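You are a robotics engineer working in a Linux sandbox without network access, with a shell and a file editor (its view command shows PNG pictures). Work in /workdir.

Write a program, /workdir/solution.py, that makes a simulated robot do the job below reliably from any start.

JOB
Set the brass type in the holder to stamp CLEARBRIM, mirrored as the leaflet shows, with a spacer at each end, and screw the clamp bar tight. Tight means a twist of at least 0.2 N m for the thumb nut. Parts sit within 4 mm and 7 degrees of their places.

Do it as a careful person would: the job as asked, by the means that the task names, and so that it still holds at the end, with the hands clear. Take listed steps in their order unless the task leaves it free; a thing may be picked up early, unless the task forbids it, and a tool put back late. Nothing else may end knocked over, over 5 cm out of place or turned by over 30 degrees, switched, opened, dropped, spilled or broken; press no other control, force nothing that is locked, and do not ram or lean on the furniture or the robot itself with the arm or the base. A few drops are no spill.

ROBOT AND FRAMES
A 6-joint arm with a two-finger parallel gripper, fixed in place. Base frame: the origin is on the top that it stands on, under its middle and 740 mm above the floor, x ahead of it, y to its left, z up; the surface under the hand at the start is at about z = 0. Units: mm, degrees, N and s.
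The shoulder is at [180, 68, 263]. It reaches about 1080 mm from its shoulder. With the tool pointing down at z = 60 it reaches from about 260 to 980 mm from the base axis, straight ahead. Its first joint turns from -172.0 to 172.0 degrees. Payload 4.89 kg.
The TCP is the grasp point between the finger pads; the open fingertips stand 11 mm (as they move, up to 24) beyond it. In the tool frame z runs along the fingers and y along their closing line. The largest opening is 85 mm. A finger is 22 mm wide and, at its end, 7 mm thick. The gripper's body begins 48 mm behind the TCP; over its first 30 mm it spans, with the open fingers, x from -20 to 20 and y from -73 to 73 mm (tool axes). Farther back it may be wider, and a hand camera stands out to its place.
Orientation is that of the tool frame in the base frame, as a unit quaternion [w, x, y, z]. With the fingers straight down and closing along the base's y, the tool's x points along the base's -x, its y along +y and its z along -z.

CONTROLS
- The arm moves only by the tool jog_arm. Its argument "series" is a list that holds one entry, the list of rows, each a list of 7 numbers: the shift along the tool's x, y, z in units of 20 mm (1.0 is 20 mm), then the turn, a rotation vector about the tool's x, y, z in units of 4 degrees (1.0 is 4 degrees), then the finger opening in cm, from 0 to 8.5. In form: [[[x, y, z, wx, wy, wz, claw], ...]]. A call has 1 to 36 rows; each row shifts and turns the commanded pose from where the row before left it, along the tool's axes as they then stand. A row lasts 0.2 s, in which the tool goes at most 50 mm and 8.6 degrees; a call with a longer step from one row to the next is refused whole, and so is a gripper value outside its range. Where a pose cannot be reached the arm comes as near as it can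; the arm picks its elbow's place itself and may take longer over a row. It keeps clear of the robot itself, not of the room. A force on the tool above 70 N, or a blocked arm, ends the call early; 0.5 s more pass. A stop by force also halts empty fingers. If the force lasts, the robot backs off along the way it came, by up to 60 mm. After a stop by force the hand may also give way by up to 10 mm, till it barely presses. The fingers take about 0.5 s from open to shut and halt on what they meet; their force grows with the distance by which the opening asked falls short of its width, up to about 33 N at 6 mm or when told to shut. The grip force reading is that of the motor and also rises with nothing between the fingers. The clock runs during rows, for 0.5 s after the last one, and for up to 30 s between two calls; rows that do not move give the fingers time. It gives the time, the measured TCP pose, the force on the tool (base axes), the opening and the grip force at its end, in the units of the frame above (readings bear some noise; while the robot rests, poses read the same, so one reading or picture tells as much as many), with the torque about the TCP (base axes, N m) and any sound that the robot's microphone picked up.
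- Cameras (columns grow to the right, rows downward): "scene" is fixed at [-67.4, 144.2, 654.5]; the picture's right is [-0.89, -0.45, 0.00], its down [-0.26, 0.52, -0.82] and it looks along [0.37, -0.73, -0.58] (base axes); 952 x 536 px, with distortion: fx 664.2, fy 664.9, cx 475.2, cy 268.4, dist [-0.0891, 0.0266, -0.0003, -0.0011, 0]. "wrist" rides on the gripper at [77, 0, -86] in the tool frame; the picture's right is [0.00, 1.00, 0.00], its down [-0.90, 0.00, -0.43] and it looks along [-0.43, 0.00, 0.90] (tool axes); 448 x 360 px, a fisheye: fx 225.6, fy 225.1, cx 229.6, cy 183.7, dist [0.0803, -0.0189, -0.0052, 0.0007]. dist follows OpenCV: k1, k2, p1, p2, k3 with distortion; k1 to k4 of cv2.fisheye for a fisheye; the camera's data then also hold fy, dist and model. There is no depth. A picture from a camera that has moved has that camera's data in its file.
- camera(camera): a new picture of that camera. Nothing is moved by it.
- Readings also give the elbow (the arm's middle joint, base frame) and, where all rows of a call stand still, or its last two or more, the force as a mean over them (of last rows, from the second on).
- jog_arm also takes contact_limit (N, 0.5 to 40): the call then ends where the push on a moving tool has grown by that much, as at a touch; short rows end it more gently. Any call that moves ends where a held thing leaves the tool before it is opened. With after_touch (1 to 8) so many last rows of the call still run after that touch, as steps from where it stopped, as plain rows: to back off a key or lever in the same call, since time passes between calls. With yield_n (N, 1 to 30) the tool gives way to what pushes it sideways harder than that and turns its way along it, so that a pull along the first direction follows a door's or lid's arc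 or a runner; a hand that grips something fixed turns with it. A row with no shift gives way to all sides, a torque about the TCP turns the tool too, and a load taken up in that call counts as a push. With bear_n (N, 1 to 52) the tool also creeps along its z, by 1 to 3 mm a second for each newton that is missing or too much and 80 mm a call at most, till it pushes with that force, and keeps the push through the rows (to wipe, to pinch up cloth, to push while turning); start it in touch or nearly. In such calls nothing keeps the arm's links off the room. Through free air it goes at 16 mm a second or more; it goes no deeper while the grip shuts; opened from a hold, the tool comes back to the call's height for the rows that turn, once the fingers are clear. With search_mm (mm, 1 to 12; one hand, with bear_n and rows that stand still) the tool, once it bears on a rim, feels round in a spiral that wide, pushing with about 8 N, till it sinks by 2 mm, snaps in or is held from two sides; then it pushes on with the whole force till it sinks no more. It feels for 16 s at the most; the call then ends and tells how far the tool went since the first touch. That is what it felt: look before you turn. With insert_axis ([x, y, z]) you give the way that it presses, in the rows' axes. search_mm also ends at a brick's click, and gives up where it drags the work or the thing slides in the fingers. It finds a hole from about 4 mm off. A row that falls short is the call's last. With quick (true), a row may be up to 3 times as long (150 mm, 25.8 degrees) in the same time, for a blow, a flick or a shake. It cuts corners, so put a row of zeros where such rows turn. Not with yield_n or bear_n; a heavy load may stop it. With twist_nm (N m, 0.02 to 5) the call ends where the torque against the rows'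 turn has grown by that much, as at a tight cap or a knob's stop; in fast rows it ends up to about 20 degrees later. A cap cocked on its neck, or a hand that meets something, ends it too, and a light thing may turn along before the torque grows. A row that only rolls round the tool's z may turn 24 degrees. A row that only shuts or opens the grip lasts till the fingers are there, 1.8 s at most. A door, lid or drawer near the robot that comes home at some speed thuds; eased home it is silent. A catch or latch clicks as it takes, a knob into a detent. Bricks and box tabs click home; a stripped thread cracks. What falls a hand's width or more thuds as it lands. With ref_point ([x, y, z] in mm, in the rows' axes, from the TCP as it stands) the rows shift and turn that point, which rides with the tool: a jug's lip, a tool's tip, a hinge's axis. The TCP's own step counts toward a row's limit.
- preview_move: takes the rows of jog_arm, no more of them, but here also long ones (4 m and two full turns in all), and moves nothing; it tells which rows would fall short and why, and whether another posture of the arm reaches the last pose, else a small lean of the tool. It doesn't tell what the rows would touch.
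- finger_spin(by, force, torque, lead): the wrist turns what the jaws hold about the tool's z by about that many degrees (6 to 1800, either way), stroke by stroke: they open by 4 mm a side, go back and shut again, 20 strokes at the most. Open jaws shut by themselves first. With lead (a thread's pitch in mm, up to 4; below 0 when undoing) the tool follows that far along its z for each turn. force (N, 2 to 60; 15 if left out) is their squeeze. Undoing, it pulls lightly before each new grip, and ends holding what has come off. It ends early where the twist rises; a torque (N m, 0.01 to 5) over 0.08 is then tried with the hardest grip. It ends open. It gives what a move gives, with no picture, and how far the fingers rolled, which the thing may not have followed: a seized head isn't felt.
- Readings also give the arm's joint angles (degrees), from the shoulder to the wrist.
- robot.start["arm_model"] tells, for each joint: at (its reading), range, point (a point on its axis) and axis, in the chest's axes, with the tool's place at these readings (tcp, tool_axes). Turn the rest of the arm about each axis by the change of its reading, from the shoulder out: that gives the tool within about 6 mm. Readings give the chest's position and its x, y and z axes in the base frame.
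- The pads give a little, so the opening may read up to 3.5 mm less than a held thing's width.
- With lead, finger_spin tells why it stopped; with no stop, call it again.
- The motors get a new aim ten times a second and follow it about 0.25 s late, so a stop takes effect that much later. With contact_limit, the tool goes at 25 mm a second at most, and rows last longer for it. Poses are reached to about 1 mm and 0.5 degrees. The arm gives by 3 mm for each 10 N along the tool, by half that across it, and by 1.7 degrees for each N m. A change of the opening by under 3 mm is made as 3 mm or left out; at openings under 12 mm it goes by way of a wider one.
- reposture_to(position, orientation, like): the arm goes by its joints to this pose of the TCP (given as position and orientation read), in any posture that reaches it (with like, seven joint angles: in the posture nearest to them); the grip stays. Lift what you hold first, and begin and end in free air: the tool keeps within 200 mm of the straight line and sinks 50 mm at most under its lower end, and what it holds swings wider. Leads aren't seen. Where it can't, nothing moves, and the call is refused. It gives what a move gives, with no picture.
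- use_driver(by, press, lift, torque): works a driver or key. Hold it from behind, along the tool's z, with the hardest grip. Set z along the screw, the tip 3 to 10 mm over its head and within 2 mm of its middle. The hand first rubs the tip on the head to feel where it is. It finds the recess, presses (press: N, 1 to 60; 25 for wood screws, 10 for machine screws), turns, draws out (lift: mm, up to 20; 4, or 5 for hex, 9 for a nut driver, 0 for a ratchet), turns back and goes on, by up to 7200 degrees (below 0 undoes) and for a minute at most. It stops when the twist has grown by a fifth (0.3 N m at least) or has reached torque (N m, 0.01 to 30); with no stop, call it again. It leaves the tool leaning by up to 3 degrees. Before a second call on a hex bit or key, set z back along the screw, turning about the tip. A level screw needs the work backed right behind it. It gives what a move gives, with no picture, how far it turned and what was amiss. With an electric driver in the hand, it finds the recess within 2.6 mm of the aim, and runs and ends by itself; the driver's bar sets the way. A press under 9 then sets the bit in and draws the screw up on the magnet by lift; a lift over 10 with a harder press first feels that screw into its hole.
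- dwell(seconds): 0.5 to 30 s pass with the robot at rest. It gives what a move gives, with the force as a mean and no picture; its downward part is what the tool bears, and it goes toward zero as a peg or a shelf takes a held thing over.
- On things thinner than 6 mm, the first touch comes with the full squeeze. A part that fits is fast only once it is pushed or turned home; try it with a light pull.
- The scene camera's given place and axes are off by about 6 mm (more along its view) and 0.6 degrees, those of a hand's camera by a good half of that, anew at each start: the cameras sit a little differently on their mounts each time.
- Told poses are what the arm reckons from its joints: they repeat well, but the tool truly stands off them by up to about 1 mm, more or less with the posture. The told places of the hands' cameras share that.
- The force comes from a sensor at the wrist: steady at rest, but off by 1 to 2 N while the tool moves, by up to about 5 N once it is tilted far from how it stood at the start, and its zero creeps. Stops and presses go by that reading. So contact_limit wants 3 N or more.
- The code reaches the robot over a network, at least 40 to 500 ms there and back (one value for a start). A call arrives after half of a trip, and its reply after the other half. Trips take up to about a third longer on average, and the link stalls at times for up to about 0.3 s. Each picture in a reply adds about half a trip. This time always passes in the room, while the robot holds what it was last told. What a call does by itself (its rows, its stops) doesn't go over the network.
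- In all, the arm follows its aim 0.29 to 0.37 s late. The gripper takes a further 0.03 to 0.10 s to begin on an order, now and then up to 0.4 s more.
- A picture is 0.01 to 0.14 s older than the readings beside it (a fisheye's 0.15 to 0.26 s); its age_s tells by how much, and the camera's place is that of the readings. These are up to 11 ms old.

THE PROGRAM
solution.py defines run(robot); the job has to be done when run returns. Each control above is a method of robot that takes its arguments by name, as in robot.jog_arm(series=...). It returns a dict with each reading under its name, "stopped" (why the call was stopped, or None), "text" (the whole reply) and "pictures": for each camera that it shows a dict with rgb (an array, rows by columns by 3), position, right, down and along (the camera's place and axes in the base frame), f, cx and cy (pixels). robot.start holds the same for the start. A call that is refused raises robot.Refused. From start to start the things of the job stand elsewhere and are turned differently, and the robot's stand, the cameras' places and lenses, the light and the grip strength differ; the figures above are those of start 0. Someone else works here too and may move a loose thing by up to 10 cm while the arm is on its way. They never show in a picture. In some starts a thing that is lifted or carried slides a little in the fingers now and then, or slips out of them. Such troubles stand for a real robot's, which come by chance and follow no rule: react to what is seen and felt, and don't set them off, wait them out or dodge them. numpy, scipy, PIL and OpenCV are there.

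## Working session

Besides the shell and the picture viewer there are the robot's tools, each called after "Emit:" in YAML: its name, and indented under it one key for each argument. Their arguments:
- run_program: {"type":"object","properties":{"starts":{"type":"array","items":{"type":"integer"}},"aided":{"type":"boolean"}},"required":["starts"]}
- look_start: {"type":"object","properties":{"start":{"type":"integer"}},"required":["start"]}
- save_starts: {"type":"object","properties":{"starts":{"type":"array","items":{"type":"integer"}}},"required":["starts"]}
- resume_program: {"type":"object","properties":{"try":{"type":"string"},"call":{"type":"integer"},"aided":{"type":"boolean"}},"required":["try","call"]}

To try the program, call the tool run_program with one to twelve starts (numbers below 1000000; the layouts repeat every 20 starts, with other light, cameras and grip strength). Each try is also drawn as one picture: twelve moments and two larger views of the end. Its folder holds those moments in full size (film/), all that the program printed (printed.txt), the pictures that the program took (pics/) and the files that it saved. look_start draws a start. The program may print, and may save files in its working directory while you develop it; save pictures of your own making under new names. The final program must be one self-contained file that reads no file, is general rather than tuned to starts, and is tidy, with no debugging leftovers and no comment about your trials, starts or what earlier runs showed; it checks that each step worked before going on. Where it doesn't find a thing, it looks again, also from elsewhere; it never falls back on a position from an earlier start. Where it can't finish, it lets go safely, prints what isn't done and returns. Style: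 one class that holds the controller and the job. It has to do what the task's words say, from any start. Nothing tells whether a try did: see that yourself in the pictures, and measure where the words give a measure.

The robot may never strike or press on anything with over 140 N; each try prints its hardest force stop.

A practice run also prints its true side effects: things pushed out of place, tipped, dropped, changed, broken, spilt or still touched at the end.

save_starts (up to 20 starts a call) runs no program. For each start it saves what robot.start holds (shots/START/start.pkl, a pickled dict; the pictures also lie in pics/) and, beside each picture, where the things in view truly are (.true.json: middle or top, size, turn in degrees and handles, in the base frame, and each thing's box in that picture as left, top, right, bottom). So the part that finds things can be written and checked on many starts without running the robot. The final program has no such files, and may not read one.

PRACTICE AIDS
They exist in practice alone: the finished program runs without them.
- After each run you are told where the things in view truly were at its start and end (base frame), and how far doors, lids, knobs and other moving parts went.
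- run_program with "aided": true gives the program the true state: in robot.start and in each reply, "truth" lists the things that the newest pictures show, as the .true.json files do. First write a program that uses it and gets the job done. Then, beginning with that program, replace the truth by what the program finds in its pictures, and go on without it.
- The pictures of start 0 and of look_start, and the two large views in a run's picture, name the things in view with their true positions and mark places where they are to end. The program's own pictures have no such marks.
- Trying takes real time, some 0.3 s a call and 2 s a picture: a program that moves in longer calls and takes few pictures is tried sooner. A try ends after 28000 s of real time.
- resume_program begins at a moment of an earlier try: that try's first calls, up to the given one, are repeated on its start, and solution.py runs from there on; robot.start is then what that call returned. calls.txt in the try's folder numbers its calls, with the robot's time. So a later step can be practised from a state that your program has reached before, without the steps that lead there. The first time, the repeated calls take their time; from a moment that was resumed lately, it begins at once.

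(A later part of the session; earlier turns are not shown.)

View /workdir/dev/z.png

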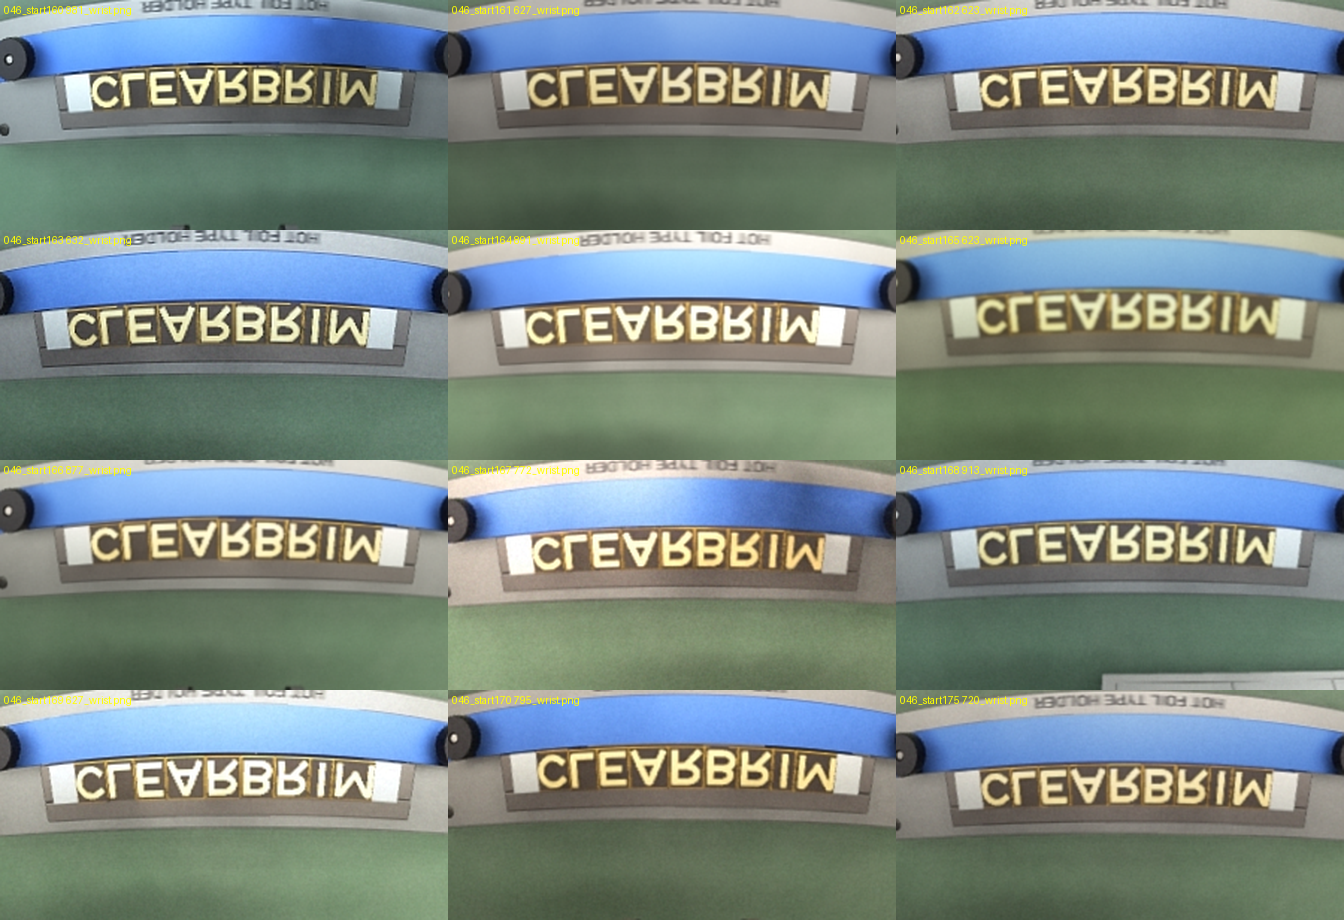

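```bash
cd /workdir/runs; for r in 046_start*; do echo "$r spins $(grep -c finger_spin $r/calls.txt) | $(grep -c Mishap $r/printed.txt) mishaps, $(grep -c slipped $r/printed.txt) slips, $(grep -c floor $r/printed.txt) floor"; done; echo; for r in 044_start* 045_start155; do echo -n "$r: "; grep "finger_spin{'by': 60.0" $r/log.txt | grep -c "rose to the torque asked"; done; grep "finger_spin{'by': 60.0" 045_start155/log.txt | cut -c1-420; grep -A3 "finger_spin{'by': 60.0" 044_start*/log.txt | grep "< twist" | awk '{print $3}' | sort | uniq -c
```

```text
046_start160 spins 8 | 4 mishaps, 1 slips, 3 floor
046_start161 spins 8 | 0 mishaps, 0 slips, 0 floor
046_start162 spins 8 | 0 mishaps, 0 slips, 0 floor
046_start163 spins 8 | 0 mishaps, 0 slips, 0 floor
046_start164 spins 8 | 2 mishaps, 1 slips, 1 floor
046_start165 spins 8 | 0 mishaps, 0 slips, 0 floor
046_start166 spins 8 | 1 mishaps, 0 slips, 1 floor
046_start167 spins 8 | 0 mishaps, 0 slips, 0 floor
046_start168 spins 8 | 4 mishaps, 4 slips, 0 floor
046_start169 spins 8 | 0 mishaps, 0 slips, 0 floor
046_start170 spins 8 | 0 mishaps, 0 slips, 0 floor
046_start175 spins 8 | 0 mishaps, 0 slips, 0 floor

044_start148: 2
044_start149: 1
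044_start150: 1
044_start151: 2
044_start155: 1
044_start156: 1
044_start157: 1
044_start159: 2
044_start173: 2
044_start174: 0
045_start155: 1
   #226 finger_spin{'by': 60.0, 'force': 15, 'torque': 0.30000000000000004, 'lead': 1.0} t=2100 [728.8, -215.6, 54.2] F [-0.4, -0.1, -0.2] Tz -0.01 gap 38.4 the twist at the wrist rose to the torque asked for {'fingers rolled': 0.0, 'strokes': 2}
      6 False
     13 True
```

```bash
cd /workdir/runs; for r in 044_start*; do echo $r; grep "finger_spin" $r/log.txt | sed -E "s/.*'by': ([-0-9.]+).*'torque': ([0-9.]{3,4})[0-9]*,.*gap [0-9.]+ (.*)/  by \1 tq \2 \3/" | cut -c1-150; done 2>&1 | head -100; grep "< nut_height" 044_start174/log.txt
```

```text
044_start148
  by 900.0 tq 0.25  {'fingers rolled': 900.0, 'strokes': 6}
  by 900.0 tq 0.25  {'fingers rolled': 900.0, 'strokes': 6}
  by 900.0 tq 0.25 the twist at the wrist rose to the torque asked for {'fingers rolled': 381.0, 'strokes': 5}
  by 60.0 tq 0.30 the twist at the wrist rose to the torque asked for {'fingers rolled': 0.0, 'strokes': 2}
  by 900.0 tq 0.25  {'fingers rolled': 900.0, 'strokes': 6}
  by 900.0 tq 0.25  {'fingers rolled': 900.0, 'strokes': 6}
  by 900.0 tq 0.25 the twist at the wrist rose to the torque asked for {'fingers rolled': 382.0, 'strokes': 5}
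  by 60.0 tq 0.30 the twist at the wrist rose to the torque asked for {'fingers rolled': 0.0, 'strokes': 2}
044_start149
  by 900.0 tq 0.25  {'fingers rolled': 900.0, 'strokes': 6}
  by 900.0 tq 0.25  {'fingers rolled': 900.0, 'strokes': 6}
  by 900.0 tq 0.25 the twist at the wrist rose to the torque asked for {'fingers rolled': 337.0, 'strokes': 4}
  by 60.0 tq 0.30 the twist at the wrist rose to the torque asked for {'fingers rolled': 8.0, 'strokes': 2}
  by 900.0 tq 0.25  {'fingers rolled': 900.0, 'strokes': 6}
  by 900.0 tq 0.25  {'fingers rolled': 900.0, 'strokes': 6}
  by 900.0 tq 0.25 the twist at the wrist rose to the torque asked for {'fingers rolled': 382.0, 'strokes': 5}
  by 60.0 tq 0.30  {'fingers rolled': 60.0, 'strokes': 3}
044_start150
  by 900.0 tq 0.25  {'fingers rolled': 900.0, 'strokes': 6}
  by 900.0 tq 0.25  {'fingers rolled': 900.0, 'strokes': 6}
  by 900.0 tq 0.25 the twist at the wrist rose to the torque asked for {'fingers rolled': 330.0, 'strokes': 4}
  by 60.0 tq 0.30 the twist at the wrist rose to the torque asked for {'fingers rolled': 19.0, 'strokes': 2}
  by 900.0 tq 0.25  {'fingers rolled': 900.0, 'strokes': 6}
  by 900.0 tq 0.25  {'fingers rolled': 900.0, 'strokes': 6}
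  by 900.0 tq 0.25 the twist at the wrist rose to the torque asked for {'fingers rolled': 362.0, 'strokes': 5}
  by 60.0 tq 0.30  {'fingers rolled': 60.0, 'strokes': 2}
044_start151
  by 900.0 tq 0.25  {'fingers rolled': 900.0, 'strokes': 6}
  by 900.0 tq 0.25  {'fingers rolled': 900.0, 'strokes': 6}
  by 900.0 tq 0.25 the twist at the wrist rose to the torque asked for {'fingers rolled': 337.0, 'strokes': 4}
  by 60.0 tq 0.30 the twist at the wrist rose to the torque asked for {'fingers rolled': 9.0, 'strokes': 2}
  by 900.0 tq 0.25  {'fingers rolled': 900.0, 'strokes': 6}
  by 900.0 tq 0.25  {'fingers rolled': 900.0, 'strokes': 6}
  by 900.0 tq 0.25 the twist at the wrist rose to the torque asked for {'fingers rolled': 382.0, 'strokes': 5}
  by 60.0 tq 0.30 the twist at the wrist rose to the torque asked for {'fingers rolled': 20.0, 'strokes': 2}
044_start155
  by 900.0 tq 0.25  {'fingers rolled': 900.0, 'strokes': 6}
  by 900.0 tq 0.25  {'fingers rolled': 900.0, 'strokes': 6}
  by 900.0 tq 0.25 the twist at the wrist rose to the torque asked for {'fingers rolled': 339.0, 'strokes': 4}
  by 60.0 tq 0.30 the twist at the wrist rose to the torque asked for {'fingers rolled': 20.0, 'strokes': 2}
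044_start156
  by 900.0 tq 0.25  {'fingers rolled': 900.0, 'strokes': 6}
  by 900.0 tq 0.25  {'fingers rolled': 900.0, 'strokes': 6}
  by 900.0 tq 0.25 the twist at the wrist rose to the torque asked for {'fingers rolled': 381.0, 'strokes': 5}
  by 60.0 tq 0.30  {'fingers rolled': 60.0, 'strokes': 1}
  by 900.0 tq 0.25  {'fingers rolled': 900.0, 'strokes': 6}
  by 900.0 tq 0.25  {'fingers rolled': 900.0, 'strokes': 6}
  by 900.0 tq 0.25 the twist at the wrist rose to the torque asked for {'fingers rolled': 361.0, 'strokes': 5}
  by 60.0 tq 0.30 the twist at the wrist rose to the torque asked for {'fingers rolled': 46.0, 'strokes': 2}
044_start157
  by 900.0 tq 0.25  {'fingers rolled': 900.0, 'strokes': 6}
  by 900.0 tq 0.25  {'fingers rolled': 900.0, 'strokes': 6}
  by 900.0 tq 0.25 the twist at the wrist rose to the torque asked for {'fingers rolled': 389.0, 'strokes': 5}
  by 60.0 tq 0.30 the twist at the wrist rose to the torque asked for {'fingers rolled': 8.0, 'strokes': 2}
  by 900.0 tq 0.25  {'fingers rolled': 900.0, 'strokes': 6}
  by 900.0 tq 0.25  {'fingers rolled': 900.0, 'strokes': 6}
  by 900.0 tq 0.25 the twist at the wrist rose to the torque asked for {'fingers rolled': 379.0, 'strokes': 5}
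  by 60.0 tq 0.30  {'fingers rolled': 60.0, 'strokes': 2}
044_start159
  by 900.0 tq 0.25  {'fingers rolled': 900.0, 'strokes': 6}
  by 900.0 tq 0.25  {'fingers rolled': 900.0, 'strokes': 6}
  by 900.0 tq 0.25 the twist at the wrist rose to the torque asked for {'fingers rolled': 380.0, 'strokes': 5}
  by 60.0 tq 0.30 the twist at the wrist rose to the torque asked for {'fingers rolled': 0.0, 'strokes': 2}
  by 900.0 tq 0.25  {'fingers rolled': 900.0, 'strokes': 6}
  by 900.0 tq 0.25  {'fingers rolled': 900.0, 'strokes': 6}
  by 900.0 tq 0.25 the twist at the wrist rose to the torque asked for {'fingers rolled': 371.0, 'strokes': 5}
  by 60.0 tq 0.30 the twist at the wrist rose to the torque asked for {'fingers rolled': 0.0, 'strokes': 2}
044_start173
  by 900.0 tq 0.25  {'fingers rolled': 900.0, 'strokes': 6}
  by 900.0 tq 0.25  {'fingers rolled': 900.0, 'strokes': 6}
  by 900.0 tq 0.25 the twist at the wrist rose to the torque asked for {'fingers rolled': 348.0, 'strokes': 4}
  by 60.0 tq 0.30 the twist at the wrist rose to the torque asked for {'fingers rolled': 16.0, 'strokes': 2}
  by 900.0 tq 0.25  {'fingers rolled': 900.0, 'strokes': 6}
  by 900.0 tq 0.25  {'fingers rolled': 900.0, 'strokes': 6}
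  by 900.0 tq 0.25 the twist at the wrist rose to the torque asked for {'fingers rolled': 392.0, 'strokes': 5}
  by 60.0 tq 0.30 the twist at the wrist rose to the torque asked for {'fingers rolled': 1.0, 'strokes': 2}
044_start174
  by 900.0 tq 0.25  {'fingers rolled': 900.0, 'strokes': 6}
  by 900.0 tq 0.25  {'fingers rolled': 900.0, 'strokes': 6}
  by 900.0 tq 0.25 the twist at the wrist rose to the torque asked for {'fingers rolled': 338.0, 'strokes': 4}
  by 60.0 tq 0.30  {'fingers rolled': 60.0, 'strokes': 2}
  by 900.0 tq 0.25  {'fingers rolled': 900.0, 'strokes': 6}
  by 900.0 tq 0.25  {'fingers rolled': 900.0, 'strokes': 6}
  by 900.0 tq 0.25 the twist at the wrist rose to the torque asked for {'fingers rolled': 382.0, 'strokes': 5}
  by 60.0 tq 0.30  {'fingers rolled': 60.0, 'strokes': 1}
< nut_height 5.90 
< nut_height 3.30 
< nut_height 0.90 
< nut_height -0.20 
< nut_height 6.20 
< nut_height 3.60 
< nut_height 1.00 
< nut_height 0.20 
```

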